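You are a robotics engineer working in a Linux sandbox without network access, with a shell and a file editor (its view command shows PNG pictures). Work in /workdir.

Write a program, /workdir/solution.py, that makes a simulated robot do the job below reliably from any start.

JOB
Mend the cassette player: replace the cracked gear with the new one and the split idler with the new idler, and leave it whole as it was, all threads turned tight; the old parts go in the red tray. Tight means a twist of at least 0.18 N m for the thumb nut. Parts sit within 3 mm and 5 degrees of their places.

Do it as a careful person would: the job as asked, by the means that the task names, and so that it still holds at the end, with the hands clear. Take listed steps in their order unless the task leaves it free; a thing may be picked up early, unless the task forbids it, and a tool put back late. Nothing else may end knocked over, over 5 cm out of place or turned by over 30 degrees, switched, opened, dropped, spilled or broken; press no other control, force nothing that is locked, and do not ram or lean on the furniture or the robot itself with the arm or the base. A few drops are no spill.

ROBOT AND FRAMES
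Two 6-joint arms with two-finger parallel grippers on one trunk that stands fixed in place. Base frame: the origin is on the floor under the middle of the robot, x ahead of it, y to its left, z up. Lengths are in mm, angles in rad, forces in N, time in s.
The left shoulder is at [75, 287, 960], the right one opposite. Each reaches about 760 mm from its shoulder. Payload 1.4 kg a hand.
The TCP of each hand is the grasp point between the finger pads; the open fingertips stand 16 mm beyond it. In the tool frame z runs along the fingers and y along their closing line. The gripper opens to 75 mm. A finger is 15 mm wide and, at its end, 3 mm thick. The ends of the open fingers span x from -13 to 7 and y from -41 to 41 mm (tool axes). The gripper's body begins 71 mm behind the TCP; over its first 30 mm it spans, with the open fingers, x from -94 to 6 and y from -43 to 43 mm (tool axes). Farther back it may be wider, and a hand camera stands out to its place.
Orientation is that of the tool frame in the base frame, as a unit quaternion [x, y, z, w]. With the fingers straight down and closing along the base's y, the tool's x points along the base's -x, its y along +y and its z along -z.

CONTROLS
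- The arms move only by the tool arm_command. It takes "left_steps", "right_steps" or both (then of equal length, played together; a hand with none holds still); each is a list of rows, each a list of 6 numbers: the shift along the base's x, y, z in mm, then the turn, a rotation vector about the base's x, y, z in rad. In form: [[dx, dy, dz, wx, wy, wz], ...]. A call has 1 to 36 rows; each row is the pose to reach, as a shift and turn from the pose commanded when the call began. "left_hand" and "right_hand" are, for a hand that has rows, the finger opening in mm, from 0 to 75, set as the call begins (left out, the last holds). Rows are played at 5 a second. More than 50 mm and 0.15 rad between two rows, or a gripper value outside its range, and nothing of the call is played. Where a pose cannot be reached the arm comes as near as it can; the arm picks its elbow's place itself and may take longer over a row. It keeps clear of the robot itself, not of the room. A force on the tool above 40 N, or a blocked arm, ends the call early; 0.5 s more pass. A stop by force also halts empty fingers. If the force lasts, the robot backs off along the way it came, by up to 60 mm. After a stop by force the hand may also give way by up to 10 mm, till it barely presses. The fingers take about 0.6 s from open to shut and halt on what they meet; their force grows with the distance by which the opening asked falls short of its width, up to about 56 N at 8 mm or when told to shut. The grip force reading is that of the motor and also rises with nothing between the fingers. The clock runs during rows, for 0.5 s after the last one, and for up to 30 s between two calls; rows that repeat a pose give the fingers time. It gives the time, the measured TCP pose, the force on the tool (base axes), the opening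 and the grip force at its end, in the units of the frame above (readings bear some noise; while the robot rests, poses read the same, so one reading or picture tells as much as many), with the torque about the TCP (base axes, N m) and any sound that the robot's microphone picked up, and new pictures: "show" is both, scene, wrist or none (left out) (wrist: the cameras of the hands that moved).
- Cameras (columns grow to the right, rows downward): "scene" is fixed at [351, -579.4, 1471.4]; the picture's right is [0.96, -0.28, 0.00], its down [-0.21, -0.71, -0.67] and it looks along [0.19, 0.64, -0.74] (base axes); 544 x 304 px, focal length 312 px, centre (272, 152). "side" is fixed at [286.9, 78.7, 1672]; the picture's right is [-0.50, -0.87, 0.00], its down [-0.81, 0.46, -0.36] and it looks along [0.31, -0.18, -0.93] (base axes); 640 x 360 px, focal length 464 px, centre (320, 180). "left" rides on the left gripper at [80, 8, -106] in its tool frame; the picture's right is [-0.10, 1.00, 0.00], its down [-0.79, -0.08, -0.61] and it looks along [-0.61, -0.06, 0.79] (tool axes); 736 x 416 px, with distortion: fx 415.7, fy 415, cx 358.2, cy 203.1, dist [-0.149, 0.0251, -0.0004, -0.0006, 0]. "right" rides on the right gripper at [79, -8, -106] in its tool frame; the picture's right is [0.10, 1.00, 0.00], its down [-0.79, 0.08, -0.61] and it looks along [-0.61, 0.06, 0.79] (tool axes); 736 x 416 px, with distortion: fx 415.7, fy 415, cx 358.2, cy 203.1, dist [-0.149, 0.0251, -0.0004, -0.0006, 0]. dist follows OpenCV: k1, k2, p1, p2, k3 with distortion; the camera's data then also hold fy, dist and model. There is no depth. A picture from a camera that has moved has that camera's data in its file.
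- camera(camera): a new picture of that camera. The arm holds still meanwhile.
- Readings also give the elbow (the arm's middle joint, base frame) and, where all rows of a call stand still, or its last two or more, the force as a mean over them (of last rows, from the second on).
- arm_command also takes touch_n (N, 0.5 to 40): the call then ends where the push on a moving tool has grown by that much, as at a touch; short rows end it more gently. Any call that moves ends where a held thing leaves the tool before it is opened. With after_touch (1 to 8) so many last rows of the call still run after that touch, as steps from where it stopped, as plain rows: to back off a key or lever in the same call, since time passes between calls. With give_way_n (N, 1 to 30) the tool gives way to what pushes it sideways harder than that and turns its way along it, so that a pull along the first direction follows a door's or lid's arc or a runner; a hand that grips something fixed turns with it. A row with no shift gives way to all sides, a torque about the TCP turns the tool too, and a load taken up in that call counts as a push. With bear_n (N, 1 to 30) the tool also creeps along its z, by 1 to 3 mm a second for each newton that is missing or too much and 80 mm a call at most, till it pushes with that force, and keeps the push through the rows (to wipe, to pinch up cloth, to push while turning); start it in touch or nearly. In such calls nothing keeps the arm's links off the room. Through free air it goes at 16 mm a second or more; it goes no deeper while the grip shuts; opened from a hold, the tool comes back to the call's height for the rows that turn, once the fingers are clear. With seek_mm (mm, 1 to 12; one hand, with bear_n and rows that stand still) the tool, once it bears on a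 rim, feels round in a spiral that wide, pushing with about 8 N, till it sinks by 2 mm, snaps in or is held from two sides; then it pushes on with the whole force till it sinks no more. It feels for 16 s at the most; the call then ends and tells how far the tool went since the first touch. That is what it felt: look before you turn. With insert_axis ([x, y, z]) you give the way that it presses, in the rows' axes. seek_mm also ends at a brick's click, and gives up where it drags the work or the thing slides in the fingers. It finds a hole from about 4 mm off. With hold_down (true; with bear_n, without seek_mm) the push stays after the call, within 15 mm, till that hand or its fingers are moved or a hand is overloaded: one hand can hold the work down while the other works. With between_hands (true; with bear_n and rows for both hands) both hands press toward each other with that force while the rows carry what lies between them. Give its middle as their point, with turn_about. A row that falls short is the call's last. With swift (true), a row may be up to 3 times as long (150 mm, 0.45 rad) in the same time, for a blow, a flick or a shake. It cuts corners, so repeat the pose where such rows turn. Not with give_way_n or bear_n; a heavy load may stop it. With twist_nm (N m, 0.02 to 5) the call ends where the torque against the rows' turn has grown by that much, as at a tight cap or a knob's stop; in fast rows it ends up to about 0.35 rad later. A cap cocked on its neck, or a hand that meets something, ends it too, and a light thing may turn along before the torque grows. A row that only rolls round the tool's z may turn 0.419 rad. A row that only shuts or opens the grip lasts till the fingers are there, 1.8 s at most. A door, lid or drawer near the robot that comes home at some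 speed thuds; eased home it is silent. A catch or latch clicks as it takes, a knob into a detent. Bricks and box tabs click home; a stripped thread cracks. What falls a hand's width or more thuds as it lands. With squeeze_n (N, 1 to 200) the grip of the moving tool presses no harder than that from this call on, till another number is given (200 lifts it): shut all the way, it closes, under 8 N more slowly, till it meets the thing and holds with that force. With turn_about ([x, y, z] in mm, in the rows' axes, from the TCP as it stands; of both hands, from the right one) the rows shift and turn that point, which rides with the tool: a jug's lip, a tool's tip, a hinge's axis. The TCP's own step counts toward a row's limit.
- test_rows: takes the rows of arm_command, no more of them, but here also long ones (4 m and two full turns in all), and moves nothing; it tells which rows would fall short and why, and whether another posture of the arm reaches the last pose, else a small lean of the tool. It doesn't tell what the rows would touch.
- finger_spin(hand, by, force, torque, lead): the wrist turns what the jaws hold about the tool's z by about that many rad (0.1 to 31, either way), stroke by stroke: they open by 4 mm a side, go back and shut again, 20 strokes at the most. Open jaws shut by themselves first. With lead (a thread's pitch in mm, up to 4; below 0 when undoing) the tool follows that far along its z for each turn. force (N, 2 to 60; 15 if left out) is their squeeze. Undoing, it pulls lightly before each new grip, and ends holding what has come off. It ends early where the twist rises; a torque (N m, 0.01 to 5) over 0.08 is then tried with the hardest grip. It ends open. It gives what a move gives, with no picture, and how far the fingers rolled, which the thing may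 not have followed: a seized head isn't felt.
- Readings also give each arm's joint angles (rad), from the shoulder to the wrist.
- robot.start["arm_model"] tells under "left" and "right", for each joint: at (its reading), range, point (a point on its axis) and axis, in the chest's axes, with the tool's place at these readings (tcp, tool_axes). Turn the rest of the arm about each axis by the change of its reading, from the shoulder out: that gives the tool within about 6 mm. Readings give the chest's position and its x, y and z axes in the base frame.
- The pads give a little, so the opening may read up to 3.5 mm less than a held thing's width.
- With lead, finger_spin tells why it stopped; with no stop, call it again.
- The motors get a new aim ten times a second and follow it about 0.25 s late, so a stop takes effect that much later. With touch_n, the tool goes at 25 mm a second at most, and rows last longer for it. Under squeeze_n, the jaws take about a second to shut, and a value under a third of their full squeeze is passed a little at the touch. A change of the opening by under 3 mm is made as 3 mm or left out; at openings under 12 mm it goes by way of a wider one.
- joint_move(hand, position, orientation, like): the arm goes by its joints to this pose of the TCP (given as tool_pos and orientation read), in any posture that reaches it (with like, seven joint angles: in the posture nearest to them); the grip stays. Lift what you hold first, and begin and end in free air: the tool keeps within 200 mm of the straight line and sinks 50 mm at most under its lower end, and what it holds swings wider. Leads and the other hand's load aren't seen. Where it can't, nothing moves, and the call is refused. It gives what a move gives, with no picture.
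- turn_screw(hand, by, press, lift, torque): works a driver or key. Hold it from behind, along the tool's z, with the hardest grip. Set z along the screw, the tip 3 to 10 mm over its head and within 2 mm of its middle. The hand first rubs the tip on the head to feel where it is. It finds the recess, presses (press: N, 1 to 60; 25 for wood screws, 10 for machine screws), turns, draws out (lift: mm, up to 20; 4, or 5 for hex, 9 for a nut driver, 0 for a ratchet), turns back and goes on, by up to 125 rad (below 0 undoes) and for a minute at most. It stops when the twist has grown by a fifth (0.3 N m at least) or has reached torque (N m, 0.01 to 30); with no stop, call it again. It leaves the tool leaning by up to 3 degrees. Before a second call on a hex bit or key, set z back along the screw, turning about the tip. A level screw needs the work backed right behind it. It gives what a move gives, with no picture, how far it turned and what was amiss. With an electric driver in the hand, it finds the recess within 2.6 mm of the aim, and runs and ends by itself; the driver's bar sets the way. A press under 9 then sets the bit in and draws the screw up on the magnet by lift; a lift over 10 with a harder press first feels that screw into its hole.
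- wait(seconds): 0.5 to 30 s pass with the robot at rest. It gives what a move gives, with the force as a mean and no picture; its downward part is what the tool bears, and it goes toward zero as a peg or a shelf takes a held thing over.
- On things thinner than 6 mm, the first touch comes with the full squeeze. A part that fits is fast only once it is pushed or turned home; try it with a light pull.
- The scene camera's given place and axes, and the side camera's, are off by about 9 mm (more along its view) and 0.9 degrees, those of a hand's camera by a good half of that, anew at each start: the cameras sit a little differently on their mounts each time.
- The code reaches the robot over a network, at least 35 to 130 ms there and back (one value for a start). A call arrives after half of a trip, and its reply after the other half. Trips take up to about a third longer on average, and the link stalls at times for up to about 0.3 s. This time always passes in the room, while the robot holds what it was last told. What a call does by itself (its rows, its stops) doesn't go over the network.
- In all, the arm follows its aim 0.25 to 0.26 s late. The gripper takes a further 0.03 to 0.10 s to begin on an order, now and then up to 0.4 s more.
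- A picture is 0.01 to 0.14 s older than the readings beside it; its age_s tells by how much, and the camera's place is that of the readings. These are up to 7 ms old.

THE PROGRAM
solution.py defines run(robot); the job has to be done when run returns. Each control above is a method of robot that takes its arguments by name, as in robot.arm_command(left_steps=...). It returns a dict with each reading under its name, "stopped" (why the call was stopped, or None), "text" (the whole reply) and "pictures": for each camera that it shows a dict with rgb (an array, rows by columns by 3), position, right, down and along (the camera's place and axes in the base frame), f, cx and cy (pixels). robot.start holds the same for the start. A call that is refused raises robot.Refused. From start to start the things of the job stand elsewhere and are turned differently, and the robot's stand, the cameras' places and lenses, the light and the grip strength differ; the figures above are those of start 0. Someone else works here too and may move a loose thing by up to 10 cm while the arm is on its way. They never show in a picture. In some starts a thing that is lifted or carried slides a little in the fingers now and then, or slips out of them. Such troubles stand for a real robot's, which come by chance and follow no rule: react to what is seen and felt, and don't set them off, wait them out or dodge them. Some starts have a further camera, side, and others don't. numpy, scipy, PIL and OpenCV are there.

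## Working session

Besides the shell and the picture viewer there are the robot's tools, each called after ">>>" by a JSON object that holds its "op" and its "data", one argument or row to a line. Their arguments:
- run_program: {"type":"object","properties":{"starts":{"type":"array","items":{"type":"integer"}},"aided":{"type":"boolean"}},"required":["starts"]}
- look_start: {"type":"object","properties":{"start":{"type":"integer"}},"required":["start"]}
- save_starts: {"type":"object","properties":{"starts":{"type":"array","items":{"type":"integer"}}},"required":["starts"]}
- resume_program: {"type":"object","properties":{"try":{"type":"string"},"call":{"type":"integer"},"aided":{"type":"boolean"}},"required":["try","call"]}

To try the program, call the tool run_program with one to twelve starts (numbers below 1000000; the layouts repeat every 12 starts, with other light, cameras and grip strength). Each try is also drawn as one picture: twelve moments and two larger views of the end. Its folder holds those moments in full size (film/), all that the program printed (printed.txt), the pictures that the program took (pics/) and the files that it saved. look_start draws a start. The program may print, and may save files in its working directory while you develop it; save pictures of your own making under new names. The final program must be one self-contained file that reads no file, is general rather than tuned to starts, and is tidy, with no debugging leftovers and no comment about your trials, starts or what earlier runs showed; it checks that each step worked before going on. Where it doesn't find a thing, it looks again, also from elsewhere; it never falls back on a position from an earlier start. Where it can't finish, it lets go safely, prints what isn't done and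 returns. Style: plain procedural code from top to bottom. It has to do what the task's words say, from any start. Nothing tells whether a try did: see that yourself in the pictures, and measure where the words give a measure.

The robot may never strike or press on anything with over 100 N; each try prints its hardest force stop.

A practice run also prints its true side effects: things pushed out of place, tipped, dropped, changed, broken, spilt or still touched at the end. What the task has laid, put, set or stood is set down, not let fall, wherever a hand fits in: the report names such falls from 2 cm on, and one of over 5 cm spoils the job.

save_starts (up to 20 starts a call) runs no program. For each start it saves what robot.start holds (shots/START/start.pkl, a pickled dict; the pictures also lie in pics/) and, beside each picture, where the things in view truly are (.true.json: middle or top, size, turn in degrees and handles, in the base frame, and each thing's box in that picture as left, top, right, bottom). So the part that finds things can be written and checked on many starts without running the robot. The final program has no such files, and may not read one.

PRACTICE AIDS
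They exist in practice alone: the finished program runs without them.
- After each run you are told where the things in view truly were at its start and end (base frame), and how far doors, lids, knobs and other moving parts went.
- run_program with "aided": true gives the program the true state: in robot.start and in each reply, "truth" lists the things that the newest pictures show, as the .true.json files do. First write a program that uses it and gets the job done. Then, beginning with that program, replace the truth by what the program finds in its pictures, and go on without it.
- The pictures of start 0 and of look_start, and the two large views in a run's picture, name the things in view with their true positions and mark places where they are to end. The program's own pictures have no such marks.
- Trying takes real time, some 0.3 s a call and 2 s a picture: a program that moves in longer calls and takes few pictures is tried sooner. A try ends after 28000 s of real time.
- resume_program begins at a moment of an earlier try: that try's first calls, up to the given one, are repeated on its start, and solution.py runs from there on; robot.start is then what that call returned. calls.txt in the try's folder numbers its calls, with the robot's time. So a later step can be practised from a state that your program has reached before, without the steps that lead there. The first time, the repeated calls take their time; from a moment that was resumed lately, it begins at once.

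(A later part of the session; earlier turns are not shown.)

```bash
cd /workdir; sed -n 331,620p src2/b.py
```

```text
def sits(arm, part):
    """Look whether the part sits on its pin or stud, and note how far up a nut is."""
    view = snap(arm)
    see_player(arm, view, part)
    seat = arm.player @ part.seat
    T, quality = fit_part(view, part, raised(seat, part.up), PINNED, (6, 14))
    x, y, up = (inv(seat) @ T)[:3, 3]
    part.fitted = quality > .5 and np.hypot(x, y) < 2 and -3 < up < 3 + THREAD * part.threaded
    part.up = np.clip(up, 0, THREAD) if part.fitted and part.threaded else 0.0
    log('   sits', part.fitted, '%.2f up %.1f' % (quality, up))  # dev
    return part.fitted


# ---------------------------------------------------------------- calibration and the map of the table

def find_player(arm):
    """Pose of the player and its information matrix, searching from several places."""
    job = arm.job
    places = [np.array([480, y, TABLE + PLATE]) for y in (-40, 80, -140)]
    if job.player is not None:
        places.insert(0, put(job.player, [-35, 0, PLATE]))
    for turn in (0, .6, -.6):
        for place in places:
            view = look_at(arm, place, turn, .1, 330)
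            for guess in spot_player(view, place):
                T, quality, information = fit_solids(view, player_solids(job), guess, ROUGHLY, 24)
                DEV.draw('find player %.2f' % quality)  # dev
                log('find player %.2f' % quality)  # dev
                if quality > .55:
                    return T, information
    raise Trouble('the cassette player was not found')


def place_player(job, T):
    job.player = level(T)
    for arm in job.arms:
        arm.player = job.player


def on_tool(arm, T):
    """Joint readings and the pose T as seen from the tool, which stay true when the calibration changes."""
    return joints(arm), inv(corrected(arm, joints(arm), arm.fix)) @ T


def calibrate(arm, sightings):
    """Choose the arm's corrections so that all its sightings put the player in one place."""
    prior = np.repeat([.05, .05, 25, .03, 1.5, .01], 3)
    noise = np.diag(np.square([1, 1, .7, .003, .003, .003]))
    floor = np.diag(np.repeat([.01, 100], 3))
    roots = [np.linalg.cholesky(inv(inv(information + floor) + noise)).T for _, _, information in sightings]

    def misses(fix):
        errors = [gap(np.eye(4), inv(corrected(arm, q, fix) @ seen) @ arm.job.player) for q, seen, _ in sightings]
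        return np.concatenate([root @ error for root, error in zip(roots, errors)] + [fix / prior])

    arm.fix = least_squares(misses, arm.fix, x_scale=prior, max_nfev=12).x
    DEV.res = np.linalg.norm(misses(arm.fix)[:-18].reshape(-1, 6), axis=1)  # dev


def survey(arm):
    """Calibrate the arm on views of the player from all round, then view its side of the table; gives the views."""
    job = arm.job
    T, information = find_player(arm)
    if job.player is None:
        place_player(job, T)
    sightings, views = [(*on_tool(arm, T), information)], []
    calibrate(arm, sightings)
    for turn, pitch, away in ((0, .4, 230), (.9, 0, 300), (1.5, 0, 220), (0, 0, 220), (-.9, 0, 300), (-1.5, 0, 220)):
        view = look_at(arm, put(job.player, [-25, 0, 45]), turn, pitch, away)
        views.append((view, *on_tool(arm, view.cam)))
        T, quality, information = fit_solids(view, player_solids(job), job.player, ROUGHLY, 24)
        DEV.draw('survey %.2f' % quality)  # dev
        log('survey %.2f/%.0f' % (quality, np.linalg.norm(gap(job.player, T)[:3])))  # dev
        if quality > .45:
            sightings.append((*on_tool(arm, T), information))
            calibrate(arm, sightings)
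    log('fix', DEV.res, np.degrees(arm.fix[:6]), arm.fix[6:9], np.degrees(arm.fix[9:12]))  # dev
    if len(sightings) < 5:
        raise Surprise('player')
    for view, q, cam in views:
        view.cam = corrected(arm, q, arm.fix) @ cam
    side = np.sign(arm.points[0, 1])
    return [view for view, _, _ in views] + [look_at(arm, np.array([470, y * side, TABLE]), turn * side, -.1, 380)
                                             for y, turn in ((200, 0), (330, 0), (330, .8), (330, -.8))]


def find_tray(job, name, arm=None):
    """Look for a tray where it was last seen, then all over the table; an arm that is given does all the looking."""
    places = [job.trays[name].pose[:2, 3]] if name in job.trays else []
    for place in places + [(x, y) for y in (-300, -120, 120, 300) for x in (420, 560)]:
        target = np.array([*place, TABLE])
        views = [look_at(arm or nearest_arm(job, frame(target)), target, turn, -.1, 380) for turn in (0, .8, -.8)]
        if tray := spot_tray(views, name):
            return tray
    raise Trouble(f'the {name} tray was not found')


def map_table(job, views):
    """Note the trays, the near edge of the green mat, and everything else that lies about."""
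    for name in TRAYS:
        job.trays[name] = spot_tray(views, name) or find_tray(job, name)
    rgb, points = mosaic(views, (450, 0, TABLE), (360, 600))
    green = coloured(rgb, 'green')
    pieces = [p for p in patches(green, points) if len(p) > 150 and box_distance(job.player, BODY, p).min() < 50]
    if not pieces:
        raise Trouble('no free place on the table was found')
    mat = np.vstack(pieces)
    job.mat = rectangle(mat)[0]
    log('mat', [len(p) for p in pieces], rectangle(mat)[1], job.mat[:2, 3])  # dev
    turn = (heading(job.mat) + np.pi / 4) % (np.pi / 2) - np.pi / 4
    job.inward = np.array([np.cos(turn), np.sin(turn)])
    job.edge = np.percentile(mat @ job.inward, .3)
    bare = (np.abs(hues(rgb)[..., :2]).max(-1) < .11) & (rgb.sum(-1) > np.median(rgb[green].sum(-1)))
    clutter = np.vstack([patch for patch in patches(~green & ~bare, points) if len(patch) > 60])[::3]
    beyond = [box_distance(tray.pose, tray.box, clutter) - 35 for tray in job.trays.values()]
    beyond += [box_distance(job.player, BODY, clutter) - 50, inland(job, clutter) - 5]
    job.clutter = np.vstack([clutter[np.min(beyond, 0) > 0], [[1e4, 0]]])


def inland(job, points):
    return points[:, :2] @ job.inward - job.edge


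def elbow_room(job, points):
    """Distance from the trays and from the things that are no part of the job."""
    return np.min([cKDTree(job.clutter).query(points[:, :2])[0]]
                  + [box_distance(tray.pose, tray.box, points) for tray in job.trays.values()], 0)


def support(job, T):
    """Height of what a part would lie on there."""
    boxes = [(job.player, CASE, PLATE), (job.player, KEYS, 26)] + [(t.pose, t.box, 4) for t in job.trays.values()]
    return TABLE + next((height for pose, box, height in boxes if box_distance(pose, box, T[:2, 3])[0] < 0), 0)


def lies_flat(job, part):
    """Whether a loose part lies flat on the table or in a tray."""
    return support(job, part.place) < TABLE + 10 and part.place[2, 3] < TABLE + 10 and part.place[2, 2] > .99


def room_at(job, part, points, tray=None):
    """Room that is left around a part if it is laid at each of the points, on the table or in a tray."""
    others = [p for p in other_parts(job, part) if not p.fitted]
    limits = [cKDTree(spine(p, p.place)[:, :2]).query(points)[0] - p.size / 2 for p in others]
    if tray:
        limits += [-box_distance(tray.pose, tray.box, points) - 8]
    else:
        limits += [elbow_room(job, points), box_distance(job.player, BODY, points), inland(job, points) + 5,
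                   520 - np.linalg.norm(points - job.mat[:2, 3], axis=1)]
    return np.min(limits, 0) - part.size / 2


def table_grid(step):
    return np.mgrid[220:700:step, -600:600:step].reshape(2, -1).T.astype(float)


def free_spot(job, part, arms, tray=None):
    """A pose for the part, on the table or in a tray, with room around it and in easy reach of those arms."""
    spots = table_grid(6)
    far = np.array([np.linalg.norm(spots - shoulder(arm), axis=1) for arm in arms])
    effort = (np.maximum(0, far - 430) ** 2 / 200 + np.maximum(0, 300 - far) / 2).sum(0)
    effort += .05 * np.linalg.norm(spots - job.player[:2, 3], axis=1)
    spots, effort = spots[far.max(0) < 640], effort[far.max(0) < 640]
    options = []
    for yaw in np.arange(0, np.pi, np.pi / 8) if part.along else [0]:
        ends = spine(part, frame(turn=[0, 0, yaw]))[::2, :2]
        room = np.min([room_at(job, part, spots + end, tray) for end in ends], 0)
        cost = effort * (.3 if tray else 1) + np.maximum(0, 35 - room) ** 2 / 15 + 30 * np.maximum(0, 7 - room)
        options.append((cost.min(), frame([*spots[cost.argmin()], TABLE + (4 if tray else 0)], [0, 0, yaw])))
        DEV.room[cost.min()] = room[cost.argmin()]  # dev
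    DEV.spot(part, arms, *min(options, key=lambda option: option[0]))  # dev
    return min(options, key=lambda option: option[0])[1]


def work_place(job):
    """The nearest free pose of the player at which upright hands reach all its works."""
    def farthest(T):
        outer, inner = (T @ nut.seat for nut in job.nuts)
        return max(distance(job.right, outer), distance(job.right, T), min(distance(arm, inner) for arm in job.arms))

    def off_mat(T):
        return -inland(job, put(T, [[x, y, 0] for x in CASE[:2] for y in CASE[2:]])).min()

    def cost(T):
        move = gap(start, T)
        effort = np.linalg.norm(move[:2]) + 110 * abs(move[5])
        return effort + 6 * max(0, farthest(T) - REACH) + 2.5 * max(0, off_mat(T) - 10)

    def room(T):
        return elbow_room(job, box_rim(T, BODY)).min()

    start = job.player
    if farthest(start) < REACH + 9:
        return start
    options = [frame([x, y, 0]) @ spun(start, turn)
               for x in range(-220, 30, 10) for y in range(-150, 60, 10) for turn in np.arange(-.9, .91, .1)]
    least = min(12, room(start) - 2)
    for T in sorted(options, key=cost):
        if off_mat(T) < 45 and room(T) > 12 and all(room(blend(start, T, share)) > least for share in (.3, .6)):
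            log('work place', farthest(start), farthest(T), off_mat(T), room(T))  # dev
            return T
    return start


def look_alikes(job, part):
    """The tops of the other round things."""
    others = [p for p in other_parts(job, part) if not p.along]
    return [put(job.player, MOTOR)] + [spine(p, job.player @ p.seat if p.fitted else p.place)[0] for p in others]


def pick_out(job, views, part, centre):
    """Pose of a loose part near centre, or None.

    Other things and places that deceived thrice don't count, and what is partly hidden counts less.
    """
    def distinct(view, T):
        if part.along:
            return np.median(box_distance(job.player, KEYS, spine(part, T))) > 10
        rays = np.array(look_alikes(job, part) + part.wrong[:-2]) - view.cam[:3, 3]
        aside = np.cross(rays / np.linalg.norm(rays, axis=1, keepdims=True), spine(part, T)[0] - view.cam[:3, 3])
        return np.linalg.norm(aside, axis=1).min() > 14

    def possible(view, poses):
        return [level(T, support(job, T)) for T in poses if abs(support(job, T) - T[2, 3]) < 10 and distinct(view, T)]

    found = [(None, .58)]
    for view in views:
        for place in ([*centre[:2], TABLE + 2], [*centre[:2], TABLE + PLATE - 1]):
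            fits = [fit_loose(view, part, T, (4, 4, 2, .004, .004, .05), (6, 14))
                    for T in possible(view, spot_part(view, part, place, 180))[:6]]
            found += [(T, quality * min(1, in_sight(view, part, T) + .15)) for T, quality in fits
                      if (shows_holes if part.along else distinct)(view, T)]
            if part.threaded:
                found += [(T, .62) for T in possible(view, spot_brass(view, job.player, place, 220))
                          if np.linalg.norm(job.clutter - T[:2, 3], axis=1).min() > 15]
    log('pick out', part.name, [('%.2f' % q, T[:3, 3]) for T, q in sorted(found[1:], key=lambda f: -f[1])[:3]])  # dev
    return max(found, key=lambda f: f[1])[0]


def find_perched(job, part, centre):
    """Pose of a part that leans on its pin or lies on the player near centre, as seen from three sides; or None."""
    arm, views = nearest_arm(job, frame(centre)), []
    for turn in (0, 1.1, -1.1):
        view = look_at(arm, np.array([*centre[:2], TABLE + 55]), turn, 0, 220)
        see_player(arm, view)
        view.cam = job.player @ inv(arm.player) @ view.cam
        views.append(view)
    top = job.player @ frame([*part.seat[:2, 3], part.pin])
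    guesses = [top] + [spun(top, way) @ frame([part.size / 6, 0, -2], [0, .8, 0])
                       for way in np.arange(8) * np.pi / 4 if not part.along]
    guesses += [T for view in views for up in (6, 18, 30)
                for T in spot_part(view, part, [*centre[:2], TABLE + PLATE + up], 90)[:2]]
    found = [(None, .62)]
    for T in guesses:
        qualities = []
        for view, spread in zip(views * 2, np.repeat([LEANING, np.divide(LEANING, 3)], len(views), 0)):
            T, quality = fit_part(view, part, T, spread, [10])
            qualities.append(quality)
        others = np.array(look_alikes(job, part) + part.wrong[:-2]) - spine(part, T).mean(0)
        if T[2, 2] > .5 and T[2, 3] > TABLE + PLATE - 3 and np.linalg.norm(others, axis=1).min() > 10:
            found.append((T, np.mean(qualities[-len(views):])))
    log('perched', part.name, [('%.2f' % q, put(inv(job.player), T[:3, 3]), '%.0f' % np.degrees(np.arccos(T[2, 2]))) for T, q in sorted(found[1:], key=lambda f: -f[1])[:5]])  # dev
    return max(found, key=lambda f: f[1])[0]


def search(job, part, last):
    """Look for a loose part about the pose that it last had, then farther off."""
    part.astray = True
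    if part.threaded:
        shape_nut(part, 'upright')
    T = find_perched(job, part, last[:3, 3]) if box_distance(job.player, CASE, last[:2, 3])[0] < 0 else None
    for shift in ((0, 0), (-110, 0), (110, 0), (0, 200), (0, -200), (150, 200), (150, -200), (0, 400), (0, -400)):
        target = np.array([*(last[:2, 3] + shift), TABLE])
        for turn in (0, .9, -.9):
            if T is None:
                T = pick_out(job, [look_at(nearest_arm(job, frame(target)), target, turn, -.1, 340)], part, target)
    if T is None:
        raise Trouble(f'the {part.name} was not found')
    return T if np.cos(heading(T) - heading(last)) > 0 else spun(T, np.pi)
```

```bash
cd /workdir; sed -n 1,330p src2/c.py
```

```text
# ---------------------------------------------------------------- taking, laying down and fitting parts

def holding(part, pitch):
    """Pose of the tool that grips the part, in the part's frame."""
    return down([-part.along, 0, part.grip + 5.4 * abs(np.sin(pitch))], 0, pitch) @ frame([0, 0, -16])


def obstacles(arm, part):
    """Rows of x, y, top and radius of what the hand has to keep off."""
    job, player = arm.job, arm.player
    groups = [(put(player, [[*p.seat[:2, 3], p.pin]]), 6 if p.threaded else 2) for p in job.nuts + job.old + [job.reel]]
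    groups += [(put(raised(player, 4), [MOTOR]), 14), (box_rim(player, BODY, 30), 2)]
    groups += [(box_rim(t.pose, t.box - 3 * np.sign(t.box), t.height), 4) for t in job.trays.values()]
    groups += [(spine(p, pose_of(arm, p)), p.size / 2) for p in other_parts(job, part)]
    groups += [(at_height(job.clutter, TABLE + 80), 3)]
    return np.vstack([at_height(points, radius) for points, radius in groups])


def crowding(T, opening, around):
    """Above zero where the hand at pose T, taken as a set of balls, comes within 10 mm of an obstacle."""
    finger = [[4, 1.5, 15, 2], [-4, 1.5, 15, 2], [-12, 2, 5, 2], [4, 2.5, 5, 3], [-20, 2, -4, 3], [3, 4, -4, 4],
              [-30, 3, -15, 4], [0, 6, -20, 6], [-16, 5, -20, 6], [-46, 6, -28, 6], [-2, 12, -40, 10]]
    finger += [[-64, 9, -42, 8]] + [[x, y, -60, 11] for x in range(-84, 0, 20) for y in (6, 22)]
    finger = np.add(finger, [0, opening / 2, 0, 0])
    balls = np.vstack([finger, finger * [1, -1, 1, 1], [[85, 0, -100, 25], [-70, 0, -96, 25]]])
    points = put(T, balls[:, :3])[:, None]
    beside = np.linalg.norm(points[..., :2] - around[:, :2], axis=2) - around[:, 3]
    room = np.maximum(beside, points[..., 2] - around[:, 2] + 2) - balls[:, 3:]
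    return max(0, 10 - room.min()) ** 2 / 8


def strain(arm, T):
    """How awkward it is for the arm to be at T and over it, and for the fingers to close on a slant."""
    cost = 100 * T[2, 1] ** 2
    for pose in (T, high(T)):
        q, miss = solve(arm, pose)
        cost += 3 * miss + 20 * max(0, .75 - q[2]) + 30 * max(0, abs(q[3]) - 1.4)
        cost += 60 * max(0, abs(q[5]) - 1.8) + .15 * q[5] ** 2
    return cost


def spins(arm, part, place, hold, around, flip=0, turns=np.arange(-1.8, 1.81, .15)):
    """Cost and angle for each way to turn the hold about the part at place, best first; two unless it is round."""
    if not part.round:
        ways = [(0, 0), (flip, np.pi)]
    else:
        ways = [(0, bearing(arm, place) - heading(place @ hold) + np.pi + turn) for turn in turns]
    poses = [spun(place, angle) @ hold for _, angle in ways]
    return sorted((extra + strain(arm, T) + crowding(T, part.size + 12, around), angle)
                  for (extra, angle), T in zip(ways, poses))


def choose_hold(arm, part, goal, pitches):
    """The hold that suits both the part's place and its goal; the bar is kept the same way round if it can be."""
    around, options = obstacles(arm, part), []
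    for pitch in pitches:
        for cost, angle in spins(arm, part, pose_of(arm, part), holding(part, pitch), around)[:1 if part.round else 2]:
            hold = frame(turn=[0, 0, angle]) @ holding(part, pitch)
            options.append((cost + spins(arm, part, goal, hold, around, 4)[0][0] + 10 * abs(pitch), hold))
    DEV.hold(arm, part, *min(options, key=lambda option: option[0]))  # dev
    return min(options, key=lambda option: option[0])[1]


def grip(arm, part, squeeze):
    fingers(arm, 0, squeeze_n=squeeze)
    if abs(width(arm) - part.size + 1) > 3:
        log('bad grip', part.name, where(arm))  # dev
        fingers(arm, np.clip(width(arm) + 6, part.size + 12, 75))
        raise Surprise('part')


def let_go(arm, part):
    relax(arm)
    arm.part = None
    fingers(arm, part.size + (17 if part.threaded else 12))


def lift_off(arm, part):
    climb = 12 + (part.pin - part.seat[2, 3] - part.up) * part.fitted
    part.place = tool_pose(arm) @ arm.held
    arm.part, part.fitted, part.up, part.wrong = part, False, 0.0, []
    glide(arm, raised(tool_pose(arm), climb), 4)
    rise(arm)


def slide_clear(arm, part, hold):
    """Press the shut fingers on a loose part that they can't get around, and slide it to where it has more room."""
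    job = arm.job
    relax(arm)
    glide(arm, raised(part.place @ hold, 45), 10)
    part.place = see_part(snap(arm), part, part.place, LYING)
    tray = next((t for t in job.trays.values() if box_distance(t.pose, t.box, part.place[:2, 3])[0] < 0), None)
    move = max((30 * np.array([np.cos(way), np.sin(way)]) for way in np.arange(8) * np.pi / 4),
               key=lambda move: room_at(job, part, spine(part, part.place)[:, :2] + move, tray).min())
    T = raised(part.place @ hold, part.solids[0]['z1'] - part.grip)
    fingers(arm, 0)
    settle(arm, raised(T, 12), 2)
    if touch_down(arm, T, 6):
        play(arm, straight([*move, 0, 0, 0, 0], 8))
    log('   slid', move)  # dev


def close_on(arm, part, hold):
    """Go down on a part and grip it, feeling for the table if it lies there; gives its pose."""
    place = pose_of(arm, part)
    settle(arm, raised(place @ hold, 14), 1.3)
    on_table = place[2, 3] < TABLE + 14 and place[2, 2] > .99
    if on_table:
        felt = touch_down(arm, raised(place @ hold, -part.grip), 10)
        floor = put(tool_pose(arm), FINGER[1:3] * [1, 0, 1])[:, 2].min() + FLEX
        log('   floor', felt, '%.1f %.1f' % (floor - place[2, 3], floor - TABLE), lead(arm)[:3])  # dev
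        if not felt or floor > place[2, 3] + 7:
            raise Surprise('part')
        place = raised(place, floor - place[2, 3])
        relax(arm, -3)
    if not on_table or part.grip > 3:
        settle(arm, place @ hold, 1.3)
    grip(arm, part, 25)
    return place


def take(arm, part, goal, pitches):
    """Pick a part up, from its pin or from where it lies, with a hold that also suits the goal."""
    use(arm)
    hold = choose_hold(arm, part, goal, pitches)
    travel(arm, high(pose_of(arm, part) @ hold), part.size + 14)
    for hover in (40, 20):
        glide(arm, raised(pose_of(arm, part) @ hold, hover), 15)
        if part.fitted:
            see_part(look(arm), part, pose_of(arm, part), FLAT, [6])
        else:
            view = snap(arm)
            if part.threaded and hover == 40:
                see_lie(view, part)
            part.place = see_part(view, part, part.place, LYING)
    try:
        place = close_on(arm, part, hold)
    except Surprise:
        if not part.fitted and lies_flat(arm.job, part):
            slide_clear(arm, part, hold)
        raise
    view = look(arm) if part.fitted else snap(arm)
    place = pose_of(arm, part) if part.fitted else place
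    try:
        arm.held = inv(tool_pose(arm)) @ see_part(view, part, place, FLAT)
    except Surprise:
        arm.held = inv(tool_pose(arm)) @ see_part(view, part, place, IN_HAND)
    log('   held', arm.held[:3, 3], where(arm))  # dev
    lift_off(arm, part)


def carry_over(arm, place, **choice):
    """Bring the held part high over place; gives place turned the way the part will come down."""
    hold = inv(arm.held)
    place = spun(place, spins(arm, arm.part, place, hold, obstacles(arm, arm.part), 4, **choice)[0][1])
    travel(arm, high(place @ hold))
    return place


def lay(arm, place, in_tray=False):
    """Set the held part down, by feel."""
    job, part = arm.job, arm.part
    place = carry_over(arm, place)
    view = snap(arm)
    see_held(arm, view)
    if in_tray and not red_under(past_load(arm, view), part, place):
        raise Surprise('tray')
    T = place @ inv(arm.held)
    glide(arm, raised(T, 14), 15)
    settle(arm, raised(T, 10), 2.5)
    felt = touch_down(arm, T, 12)
    here = tool_pose(arm) @ arm.held
    log('lay', part.name, felt, gap(place, here)[:3], lead(arm)[:3], here[:3, 3])  # dev
    if not felt or here[2, 3] > place[2, 3] + 7:
        job.clutter = np.vstack([job.clutter, spine(part, place)[:, :2]])
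        raise Surprise('tray' if in_tray else 'way')
    part.place, part.astray = level(here, here[2, 3]), False
    let_go(arm, part)
    rise(arm)


def thread_on(arm, depth, **choice):
    """Bring the held part down over its pin until it has slid on by depth.

    Where it catches, it is wiggled in light touch toward where the pin is seen, and then ever wider about that place.
    """
    part = arm.part
    seat = inv(arm.player) @ carry_over(arm, arm.player @ part.seat, **choice)
    mouth = raised(seat, part.pin - seat[2, 3])
    holes = [[-65, 0, 0], [65, 0, 0]] if part.along else [[0, 0, 0]]

    def aim(above, aside=(0, 0)):
        return arm.player @ frame([*aside, above]) @ mouth @ inv(arm.held)

    def offset():  # dev
        return (put(inv(arm.player) @ tool_pose(arm) @ arm.held, holes) - put(mouth, holes)).ravel()  # dev
    for above, pace in ((22, 12), (8, 6)):
        glide(arm, aim(above), pace)
        see_held(arm, look(arm))
    settle(arm, aim(4), .6, 6, put(arm.held, holes))
    log('   hover', offset(), lead(arm)[:3], 'held', arm.held[:3, 3])  # dev
    aside = (0, 0)
    if DEV.miss: aside = DEV.miss; settle(arm, aim(4, aside), .6, 6, put(arm.held, holes))  # dev
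    for attempt in range(24):
        if not touch_down(arm, aim(0, aside), depth):
            log('   on', offset(), lead(arm)[:3])  # dev
            return
        see_held(arm, look(arm))
        log('   CAUGHT', attempt, offset(), aside, lead(arm)[:3])  # dev
        if tool_pose(arm)[2, 3] > aim(-depth)[2, 3]:
            aside = .55 * np.sqrt(max(0, attempt - 2)) * np.array([np.cos(2.4 * attempt), np.sin(2.4 * attempt)])
            wiggle(arm, aim(0, aside))
    raise Trouble(f'the {part.name} would not go on')


def wiggle(arm, T):
    """Ease the push and move sideways toward T in small circles, which shake off the friction."""
    move = gap(tool_pose(arm), T)
    move[2] = -2.5 - lead(arm)[2]
    angles = np.linspace(0, 4 * np.pi, 12)
    circles = np.c_[np.cos(angles), np.sin(angles), np.zeros((12, 4))] * np.linspace(3.5, 0, 12)[:, None]
    play(arm, move + circles)


def fit_on(arm):
    """Slide the held part home on its pin and look that it sits."""
    part = arm.part
    thread_on(arm, 6)
    touch_down(arm, raised(tool_pose(arm), -(inv(arm.player @ part.seat) @ tool_pose(arm) @ arm.held)[2, 3]), 6)
    log('   seated', (inv(arm.player @ part.seat) @ tool_pose(arm) @ arm.held)[:3, 3], lead(arm)[:3])  # dev
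    part.fitted = True
    let_go(arm, part)
    part.place = arm.player @ part.seat
    glide(arm, raised(tool_pose(arm), 28), 6)
    if not sits(arm, part):
        raise Surprise('part')
    rise(arm)


# ---------------------------------------------------------------- thumb nuts

def on_nut(arm, nut, turn):
    """Tool pose that grips a nut on its stud, turned so against the arm's direction."""
    T = arm.player @ raised(nut.seat, nut.up)
    return frame(T[:3, 3], [0, 0, bearing(arm, T) + turn]) @ holding(nut, 0)


def stroke(arm, nut):
    """Least and greatest turn of the hand on a nut; both to one side if the arm would be stretched in between."""
    least = next((turn for turn in (0, .6, .9, 1.2) if solve(arm, raised(on_nut(arm, nut, turn), 25))[1] < 1), 1.4)
    log('stroke', least)  # dev
    return (least, 2.05) if least else (-1.5, 1.5)


def swing(arm, nut, to, lift=0.0, **options):
    """Turn the hand about the nut's axis, to that angle against the arm's direction."""
    T, tool = pose_of(arm, nut), tool_pose(arm)
    by = to - ((heading(tool) - bearing(arm, T)) % (2 * np.pi) - np.pi)
    shares = np.linspace(0, 1, int(abs(by) / .125) + 2)
    return sweep(arm, [frame(T[:3, 3] + [0, 0, lift * s], [0, 0, by * s]) @ frame(-T[:3, 3]) @ tool for s in shares],
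                 **options)


def reach_nut(arm, nut, turn):
    use(arm)
    travel(arm, high(on_nut(arm, nut, turn)), nut.size + 17)
    glide(arm, raised(on_nut(arm, nut, turn), 30), 15)
    look(arm)
    settle(arm, raised(on_nut(arm, nut, turn), 13), 2)


def grip_nut(arm, nut, turn):
    """Grip a nut on its stud; with all force if it is nearly down, which is what this gives."""
    nut.place = pose_of(arm, nut)
    if not sits(arm, nut):
        raise Surprise('part')
    settle(arm, on_nut(arm, nut, turn), 1.3)
    low = nut.up < LOW
    grip(arm, nut, FULL if low else 28)
    return low


def unscrew(arm, nut):
    """Undo a nut with a light pull until it comes along, and lift it off."""
    least, most = stroke(arm, nut)
    reach_nut(arm, nut, most)
    for _ in np.arange(0, 75, most - least):
        swing(arm, nut, least)
        grip_nut(arm, nut, least)
        start = tool_pose(arm)
        arm.held = inv(start) @ pose_of(arm, nut)
        swing(arm, nut, most, 8)
        log('   undo rise %.1f' % (tool_pose(arm)[2, 3] - start[2, 3]), where(arm), DEV.nut(arm, nut))  # dev
        if nut.up > THREAD / 2 and tool_pose(arm)[2, 3] - start[2, 3] > 2.5:
            play(arm, straight([0, 0, 6, 0, 0, 0], 2))
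            if tool_pose(arm)[2, 3] - start[2, 3] > 6:
                lift_off(arm, nut)
                return
        let_go(arm, nut)
    raise Trouble(f'the {nut.name} would not come off')


def start_thread(arm):
    """Set the held nut on its stud and give it a first turn under a light push."""
    nut = arm.part
    least, most = stroke(arm, nut)
    thread_on(arm, 2.5, turns=[most])
    touch_down(arm, tool_pose(arm), 6)
    log('   nut on', (inv(arm.player @ nut.seat) @ tool_pose(arm) @ arm.held)[:3, 3], lead(arm)[:3])  # dev
    nut.fitted, nut.up = True, THREAD
    swing(arm, nut, least)
    let_go(arm, nut)
    rise(arm)


def do_up(arm, nut):
    """Run a nut down until it has twice withstood the tightening twist; False if it doesn't go down."""
    least, most = stroke(arm, nut)
    reach_nut(arm, nut, most)
    stops = 0
    for turned in np.arange(0, 84, most - least):
        low = grip_nut(arm, nut, most)
        reply = swing(arm, nut, least, -4 if nut.up > THREAD - 1 else -.5, twist_nm=TIGHT if low else .16)
        log('   do up', turned, 'up %.1f' % nut.up, bool(reply['stopped']), where(arm), DEV.nut(arm, nut))  # dev
        stops = stops + 1 if low and reply['stopped'] else 0
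        let_go(arm, nut)
        if stops == 2 or nut.up > THREAD + 2 - .1 * turned:
            break
```

```bash
cd /workdir; sed -n 331,640p src2/c.py; cat src2/dev.py; cat src2/x_drop.py
```

```text
        swing(arm, nut, most)
    rise(arm)
    return stops == 2


def tipping(centre, yaw, pitch):
    """Tool pose with the fingertips on the table, on both sides of a nut."""
    return down([centre[0] + 4 * np.cos(yaw), centre[1] + 4 * np.sin(yaw), TABLE + 15], yaw, pitch)


def tipping_place(job, nut):
    """The arm, the spot on the table and the direction that leave the hand most room to tip a nut over."""
    spots, options = table_grid(30), []
    for arm in holders(job, nut) or job.arms:
        around = obstacles(arm, nut)
        near = np.linalg.norm(spots - shoulder(arm), axis=1) < 470
        for spot in spots[near & (room_at(job, nut, spots) > 15)]:
            for yaw in np.arange(12) * np.pi / 6:
                poses = [tipping(spot, yaw, pitch) for pitch in TIPPING]
                cost = sum(crowding(T, 55, around) for T in poses) + .02 * np.linalg.norm(spot - nut.place[:2, 3])
                if cost < 60:
                    options.append((cost + sum(strain(arm, T) for T in poses), arm, spot, yaw))
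    if not options:
        raise Trouble(f'there is no room to turn the {nut.name} over')
    log('tipping', len(options), [(o[0], o[1].side, o[2], o[3]) for o in [min(options, key=lambda option: option[0])]])  # dev
    return min(options, key=lambda option: option[0])[1:]


def tilt_to(arm, T):
    sweep(arm, [blend(tool_pose(arm), T, share) for share in np.linspace(0, 1, 15)])


def turn_over(job, nut):
    """Right a loose nut by quarter turns: from neck up onto its edge, and from its edge onto its neck."""
    arm, spot, yaw = tipping_place(job, nut)
    place = frame([*spot, TABLE], [0, 0, yaw])
    fetch(arm, nut, place)
    lay(arm, place)
    back, forth = TIPPING
    travel(arm, high(tipping(spot, yaw, back)), 42)
    for hover in (45, 25):
        glide(arm, raised(tipping(nut.place[:2, 3], yaw, back), hover), 15)
        nut.place = see_part(snap(arm), nut, nut.place, LYING)
    centre = nut.place[:2, 3]
    for height in (5, 12.6) if nut.lie == 'neck up' else [12.6]:
        T = tipping(centre, yaw, back)
        settle(arm, raised(T, 12), 1.3)
        touch_down(arm, T, 10)
        relax(arm, -3)
        grip(arm, nut, 25)
        log('   tip grip', gap(T, tool_pose(arm)) * DEG, DEV.see(arm, nut))  # dev
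        held = put(inv(tool_pose(arm)), [*centre, tool_pose(arm)[2, 3] - 15 + height])
        glide(arm, raised(T, 25), 8)
        T = tipping(centre, yaw, forth)
        tilt_to(arm, raised(T, 25))
        settle(arm, raised(T, 12), 2.5)
        touch_down(arm, T, 10)
        log('   tip down', gap(T, tool_pose(arm)) * DEG, DEV.see(arm, nut))  # dev
        let_go(arm, nut)
        log('   tip open', gap(T, tool_pose(arm)) * DEG, DEV.see(arm, nut))  # dev
        centre = put(tool_pose(arm), held)[:2]
        glide(arm, raised(tool_pose(arm), 12), 6)
        tilt_to(arm, raised(tipping(centre, yaw, back), 12))
    rise(arm)
    shape_nut(nut, 'upright').place = frame([*centre, TABLE])


# ---------------------------------------------------------------- the steps of the job

def shift_player(job, target):
    """Take the closed player by its bridge bar and move it to target, just off the table."""
    def hold(yaw, pitch):
        return down([-33, 0, 50], yaw, pitch) @ frame([0, 0, -16])

    def cost(arm, yaw, pitch):
        poses = [blend(job.player, target, share) @ hold(yaw, pitch) for share in (0, .5, 1)]
        return sum(reach_cost(arm, raised(T, up)) for T in poses for up in (0, 60)) + 6 * abs(pitch)

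    if apart(job.player, target) < 15:
        return
    ways = [(arm, yaw, pitch) for arm in job.arms for yaw in (0, np.pi) for pitch in np.arange(-.1, .55, .1)]
    arm, yaw, pitch = min(ways, key=lambda way: cost(*way))
    log('shift', arm.side, yaw, pitch, cost(arm, yaw, pitch), gap(job.player, target) * DEG)  # dev
    use(arm)
    travel(arm, high(arm.player @ hold(yaw, pitch)), 40)
    for hover, pace, lower in ((38, 15, 28), (8, 8, 0)):
        glide(arm, raised(arm.player @ hold(yaw, pitch), hover), pace)
        look(arm)
        settle(arm, raised(arm.player @ hold(yaw, pitch), lower), 1.5)
    grip(arm, job.bar, 45)
    held, floor = inv(tool_pose(arm)) @ arm.player, tool_pose(arm)[2, 3]
    for step in range(14):
        for _ in range(10):
            if tool_pose(arm)[2, 3] < floor + 4 and lead(arm)[2] < 45:
                play(arm, [[0, 0, 5, 0, 0, 0]])
        view = snap(arm)
        arm.player = tool_pose(arm) @ held
        see_player(arm, view)
        job.player, held = level(arm.player), inv(tool_pose(arm)) @ arm.player
        log('  drag', gap(arm.player, target) * DEG, 'lead', lead(arm) * DEG, 'up %.1f q2 %.2f' % (tool_pose(arm)[2, 3] - floor, joints(arm)[2]), DEV.player())  # dev
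        if apart(job.player, target) < 7 + step:
            break
        move = gap(job.player, target)
        share = 1 / max(1, np.linalg.norm(move[:2]) / (45 - .8 * min(35, np.linalg.norm(lead(arm)[:2]))),
                        abs(move[5]) / .25)
        sweep(arm, [blend(job.player, target, s) @ inv(job.player) @ tool_pose(arm) for s in np.linspace(0, share, 9)])
    relax(arm)
    log('  down %.1f' % (tool_pose(arm)[2, 3] - floor), lead(arm) * DEG, DEV.player())  # dev
    fingers(arm, 40)
    rise(arm)
    look(arm)
    place_player(job, arm.player)


def arm_for(job, part, other):
    """The arm that holds the part, or else the one that best reaches both its seat and that other pose."""
    seat = job.player @ part.seat
    able = holders(job, part) or [arm for arm in job.arms if distance(arm, seat) < (480 if part.threaded else 520)]
    return min(able or [nearest_arm(job, seat)], key=lambda arm: max(distance(arm, seat), distance(arm, other)))


def fetch(arm, part, goal, upright=False):
    """Get the part into this hand; if it is too far off, the other hand first lays it within reach."""
    if arm.part is part:
        return
    job, pitches = arm.job, np.arange(0 if pose_of(arm, part)[2, 2] > .9 else -.6, .65, .1)
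    helper = nearest_arm(job, pose_of(arm, part))
    if distance(arm, pose_of(arm, part)) > (490 if upright else 545) and (helper is not arm or upright):
        spot = free_spot(job, part, [helper, arm])
        take(helper, part, spot, pitches)
        lay(helper, spot)
    take(arm, part, goal, [0] if upright else pitches)


def prepare(job, _):
    """Calibrate both arms and find everything."""
    job.player = None
    views = survey(job.right) + survey(job.left)
    job.start = job.player
    map_table(job, views)
    tray = job.trays['blue'].pose
    for part in job.new:
        part.place = pick_out(job, views[-4:], part, tray[:3, 3])
        if part.place is None:
            part.place = search(job, part, tray)


def park(job, part):
    """Take a part off the player and lay it on the table."""
    if all(nut.fitted and nut.up < LOW for nut in job.nuts):
        shift_player(job, work_place(job))
    arm = arm_for(job, part, job.player @ part.seat if part.fitted else part.place)
    spot = free_spot(job, part, [arm])
    if part.threaded and part.fitted:
        unscrew(arm, part)
    elif part.fitted or arm.part or not lies_flat(job, part):
        fetch(arm, part, spot)
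    if arm.part:
        lay(arm, spot)


def scrap(job, part):
    """Lay an old part in the red tray."""
    tray = job.trays['red']
    arm, = holders(job, part) or [nearest_arm(job, tray.pose)]
    spot = free_spot(job, part, [arm], tray)
    fetch(arm, part, spot)
    lay(arm, spot, in_tray=True)


def mount(job, part):
    """Put a part in its place in the player, and tighten it if it is a nut."""
    if not part.fitted and not lies_flat(job, part):
        park(job, part)
    if part.lie != 'upright':
        turn_over(job, part)
    seat = job.player @ part.seat
    arm = arm_for(job, part, seat if part.fitted else part.place)
    if not part.fitted:
        fetch(arm, part, seat, upright=part.threaded)
        if part.threaded:
            start_thread(arm)
        else:
            fit_on(arm)
    if part.threaded and not do_up(arm, part):
        unscrew(arm, part)
        raise Surprise('way')


def check_scrap(job, part):
    """Look that an old part lies in the red tray, and lay it there again if it doesn't."""
    view = look_at(nearest_arm(job, part.place), part.place[:3, 3], 0, -.1, 240)
    part.place = see_part(view, part, part.place, LYING)
    rgb, seen, _ = top_view(view, part.place[:3, 3], (part.size / 2 + 15,) * 2, 2.0)
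    tray = job.trays['red']
    log('check', part.name, coloured(rgb, 'red')[seen].sum() / seen.sum(), box_distance(tray.pose, tray.box, part.place[:2, 3]))  # dev
    if coloured(rgb, 'red')[seen].sum() < .3 * seen.sum() or box_distance(tray.pose, tray.box, part.place[:2, 3]) > 0:
        job.trays['red'] = find_tray(job, 'red')
        scrap(job, part)
        raise Surprise('way')


def put_back(job, _):
    """Move the player back to about where it stood, if that place is still free."""
    away = apart(job.player, job.start)
    target = blend(job.start, job.player, 22 / max(away, 22))
    if away > 40 and elbow_room(job, box_rim(target, BODY)).min() > -5:
        shift_player(job, target)


def free_hand(arm):
    """Stop pushing, let go of anything but a loose part, and go straight up."""
    if arm.part and (arm.part.fitted or width(arm) < arm.part.size - 6):
        arm.part.place, arm.part = tool_pose(arm) @ arm.held, None
    relax(arm)
    if arm.shut and not arm.part and width(arm) > 3:
        fingers(arm, min(75, width(arm) + 14))
    rise(arm)


def recover(job, part, what):
    """After a surprise, free the hand and find again what was not as expected."""
    arm = job.busy
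    log('SURPRISE', what, where(arm) if arm.player is not None else '', DEV.truth(part))  # dev
    free_hand(arm)
    if job.start is None or what == 'lie':
        return
    if what == 'tray':
        job.trays['red'] = find_tray(job, 'red', arm)
    elif what == 'player' or part is None:
        place_player(job, find_player(arm)[0])
    elif not arm.part:
        last, seat = pose_of(arm, part), job.player @ part.seat
        taken = any(p.fitted and np.allclose(p.seat, part.seat) for p in other_parts(job, part))
        if not taken and np.linalg.norm(last[:2, 3] - seat[:2, 3]) < 30:
            part.place = last
            look_at(nearest_arm(job, seat), seat[:3, 3], 0, 0, 190)
            if sits(job.busy, part):
                return
        part.fitted = False
        part.place = search(job, part, last)


def persist(job, step, part):
    """Do a step, and after each surprise recover and do it again."""
    what = None
    for _ in range(14):
        try:
            if what:
                recover(job, part, what)
            return step(job, part)
        except Surprise as surprise:
            what = surprise.args[0]
    raise Trouble(f'the {what} was again and again not as expected')


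def withdraw(job):
    """Set down whatever is still held and take both hands away."""
    for attempt in range(8):
        try:
            arm = job.busy
            free_hand(arm)
            if arm.part and attempt < 5:
                lay(arm, free_spot(job, arm.part, [arm]))
            for arm in job.arms:
                home(arm)
            return
        except Surprise:
            continue


def new_job(robot):
    job = SimpleNamespace(robot=robot, reply=robot.start, player=None, start=None, trays={})
    DEV.job = job  # dev
    job.left, job.right = job.arms = [new_arm(job, side) for side in ('left', 'right')]
    job.busy = job.right
    describe_player(job)
    return job


def run(robot):
    job = new_job(robot)
    steps = [('find the things', prepare, None)]
    steps += [(f'take off the {part.name}', park, part) for part in job.nuts + [job.bar, job.reel]]
    for old, new in zip(job.old, job.new):
        steps += [(f'put the {old.name} in the red tray', scrap, old), (f'fit the {new.name}', mount, new)]
    steps += [(f'put back the {part.name}', mount, part) for part in [job.reel, job.bar]]
    steps += [(f'screw the {nut.name} on tight', mount, nut) for nut in job.nuts]
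    steps += [(f'check the {part.name} in the red tray', check_scrap, part) for part in job.old]
    steps += [('move the player back', put_back, None)]
    for index, (_, step, part) in enumerate(steps):
        try:
            persist(job, step, part)
        except Trouble as trouble:
            print(f'Stopped: {trouble}. Not done:', '; '.join(text for text, _, _ in steps[index:]) + '.')
            break
    withdraw(job)


import pickle, traceback
np.set_printoptions(precision=1, suppress=True, linewidth=190)
DEG = np.array([1, 1, 1, 57.3, 57.3, 57.3])
DEV = SimpleNamespace(job=None, n=0, kept=[], fits=[], dbg=None, room={}, calls=0, step=0, skip=0, quiet=False, miss=None)
def log(*a):
    if DEV.job is None or DEV.quiet:
        return print(*a)
    with open('log.txt', 'a') as f:
        print('%4.0f #%d' % (DEV.job.reply['t'], DEV.n), *a, file=f)
def _draw(label, dbg=None):
    dbg = dbg or DEV.dbg
    if dbg is None or DEV.job is None or DEV.quiet: return
    pic, uv, w = dbg
    DEV.n += 1
    im = (255 * (pic['rgb'][:, :, ::-1] / 255.) ** .7).astype(np.uint8)
    for p, x in zip(uv, w):
        cv2.circle(im, tuple((p + .5).astype(int).tolist()), 1, (0, 255, 0) if x > .4 else (0, 0, 255), -1)
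    cv2.putText(im, '%s t=%.0f' % (label, DEV.job.reply['t']), (200, 400), 0, .6, (0, 255, 255), 1)
    cv2.imwrite('d%03d.jpg' % DEV.n, im)
def _best(name):
    fits, DEV.fits = DEV.fits, []
    if not fits: return log('   see', name, 'nothing')
    q, dbg, g = max(fits, key=lambda f: f[0])
    _draw('%s %.2f' % (name, q), dbg)
    log('   see', name, ' '.join('%.2f' % f[0] for f in fits[:12]), g * DEG[:len(g)])
def _keep(arm, pic):
    job = arm.job
    DEV.kept.append(dict(side=arm.side, n=DEV.n, pic={k: (cv2.imencode('.png', v)[1] if k == 'rgb' else v) for k, v in pic.items()}, tool=tool_pose(arm), mount=arm.mount, width=width(arm), player=arm.player, t=job.reply['t'], truth=job.reply.get('truth'), held=arm.held, part=arm.part and arm.part.name, parts=[(p.name, p.fitted, p.up, p.place) for p in job.parts]))
def _said():
    DEV.calls += 1
    r = DEV.job.reply
    s = ' | '.join(l for l in r['text'].split('\n') if l and not l.startswith(('left_', 'right_', 'chest', 't:', 'left joints', 'right joints')) and 'picture' not in l)
    if s or r['stopped']: log('SAID', s)
def _spot(part, arms, cost, T):
    log('spot', part.name, T[:2, 3], 'yaw %.1f room %.0f cost %.0f' % (heading(T), DEV.room[cost], cost), [int(distance(a, T)) for a in arms])
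def _hold(arm, part, cost, hold):
    T = pose_of(arm, part) @ hold
    log('take', part.name, arm.side, 'pitch %.1f cost %.1f d %.0f turn %.1f' % (np.arccos(-hold[2, 2]), cost, distance(arm, T), (heading(T) - bearing(arm, T)) % (2 * np.pi) - np.pi))
def _nut(arm, nut):
    c = [t for t in DEV.job.reply.get('truth') or [] if t['name'] == 'thumb nut']
    if not c: return ''
    t = min(c, key=lambda t: np.linalg.norm(np.array(t['centre']) - tool_pose(arm)[:3, 3]))
    return 'TRUE %s %s' % (t['centre'][2], t['yaw'])
def _truth(part):
    return [(t['name'], t['centre'], t['yaw'], t['tilt']) for t in DEV.job.reply.get('truth') or [] if part and t['name'].split()[-1] == part.name.split()[-1]]
def _player():
    return [(t['centre'], t['yaw'], t['tilt']) for t in DEV.job.reply.get('truth') or [] if t['name'] == 'cassette player']
DEV.player = _player
def _see(arm, part):
    snap(arm)
    DEV.draw('dev', (DEV.job.reply['pictures'][arm.side], [], []))
    c = [t for t in DEV.job.reply.get('truth') or [] if t['name'].split()[-1] == part.name.split()[-1]]
    t = min(c, key=lambda t: np.linalg.norm(np.array(t['centre']) - tool_pose(arm)[:3, 3]), default=None)
    return t and (t['centre'], t['tilt'])
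DEV.see = _see
def _flush():
    log('     steps', *DEV.steps)
    DEV.steps = []
DEV.steps, DEV.flush = [], _flush
DEV.draw, DEV.best, DEV.keep, DEV.said, DEV.spot, DEV.hold, DEV.nut, DEV.truth = _draw, _best, _keep, _said, _spot, _hold, _nut, _truth
def where(arm):
    T = inv(arm.player) @ tool_pose(arm)
    r = arm.job.reply
    return 'tip %s ax %s yaw %.0f q2 %.2f q5 %.2f w %.1f F %s Mz %s lead %s' % (put(T, [0, 0, 16]), np.degrees(T[:2, 2]), np.degrees(np.arctan2(-T[1, 0], -T[0, 0])), joints(arm)[2], joints(arm)[5], width(arm), r[arm.side + '_contact_force'], r[arm.side + '_ft_torque'][2], lead(arm) * DEG)

_persist, _new_job, _run = persist, new_job, run
def persist(job, step, part):
    k = DEV.step
    DEV.step += 1
    if k < DEV.skip: return
    log('=== step', k, step.__name__, part and part.name, 'call', DEV.calls)
    robot, job.robot = job.robot, None
    pickle.dump((job, k, DEV.calls, DEV.n), open('ck%d.pkl' % k, 'wb'))
    job.robot = robot
    try:
        return _persist(job, step, part)
    except Trouble as t:
        log('TROUBLE', t)
        raise
def new_job(robot):
    if robot.start['t'] < 1:
        return _new_job(robot)
    job, DEV.skip, DEV.calls, DEV.n = pickle.load(open(open('/workdir/resume.txt').read().strip(), 'rb'))
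    job.robot, job.reply, DEV.job = robot, robot.start, job
    fresh = SimpleNamespace()
    describe_player(fresh)
    job.deck = fresh.deck
    for p, q in zip(job.parts, fresh.parts):
        p.__dict__.update({k: v for k, v in q.__dict__.items() if k not in ('up', 'fitted', 'place', 'wrong')})
    for arm in job.arms:
        if arm.span[2, 0] < .5: arm.span[2, 0], arm.span[3] = .55, .97 * arm.span[3]
    return job
def run(robot):
    import time
    t0 = time.process_time()
    try:
        _run(robot)
    finally:
        log('END cpu %.0f calls %d pics %d' % (time.process_time() - t0, DEV.calls, len(DEV.kept)))
        pickle.dump(DEV.kept, open('kept.pkl', 'wb'))

def _run(robot):
    job = new_job(robot)
    DEV.skip = 0
    names, seed, count, over = open('/workdir/drop.txt').read().split()
    rng = np.random.default_rng(int(seed))
    def get(job, part):
        if not part.fitted and not lies_flat(job, part):
            park(job, part)
        if part.lie != 'upright':
            turn_over(job, part)
        arm = arm_for(job, part, pose_of(arm_for(job, part, job.player), part))
        if part.fitted and part.threaded:
            unscrew(arm, part)
        fetch(arm, part, job.player @ part.seat)
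    def truth(part):
        r = job.reply = robot.arm_command(right_steps=[[0] * 6] * 8, show='scene')
        return [(t['centre'], t['tilt']) for t in r['truth'] if part.threaded and t['name'] == 'thumb nut' and t['centre'][1] != 46 or t['name'] == part.name.replace('new ', '')]
    for name in names.split(','):
        part = next(p for p in job.parts if p.name.replace(' ', '_') == name)
        try:
            persist(job, get, part)
            for k in range(int(count)):
                arm, = holders(job, part)
                mode = over if over != 'mix' else ['seat', 'player', 'player'][k % 3]
                if mode == 'player':
                    xy = put(job.player, [rng.uniform(-80, 90), rng.uniform(-60, 20), 0])[:2]
                elif mode == 'seat':
                    xy = (job.player @ part.seat)[:2, 3] + rng.uniform(-3, 3, 2)
                else:
                    xy = free_spot(job, part, [arm])[:2, 3] + rng.uniform(-10, 10, 2)
                a = rng.uniform(0, 2 * np.pi)
                v = np.array([np.cos(a), np.sin(a), 0, 0, 0, 0]) * rng.uniform(0, 25) * (mode != 'seat')
                if mode == 'seat':
                    place = carry_over(arm, frame([*(xy - (job.player @ part.seat)[:2, 3]), 0]) @ arm.player @ part.seat)
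                    glide(arm, raised(place, part.pin - part.seat[2, 3] + rng.uniform(12, 35)) @ inv(arm.held), 10)
                else:
                    travel(arm, high(frame([*(xy - 3 * v[:2]), TABLE], [0, 0, heading(tool_pose(arm) @ arm.held)]) @ inv(arm.held)))
                arm.part = None
                play(arm, straight(v * 5, 5), part.size + 10)
                part.place = tool_pose(arm) @ arm.held
                log('DROP', name, k, mode, truth(part))
                recover(job, part, 'part')
                persist(job, get, part)
            persist(job, park, part)
        except Trouble as t:
            log('TROUBLE', t)
    withdraw(job)
```

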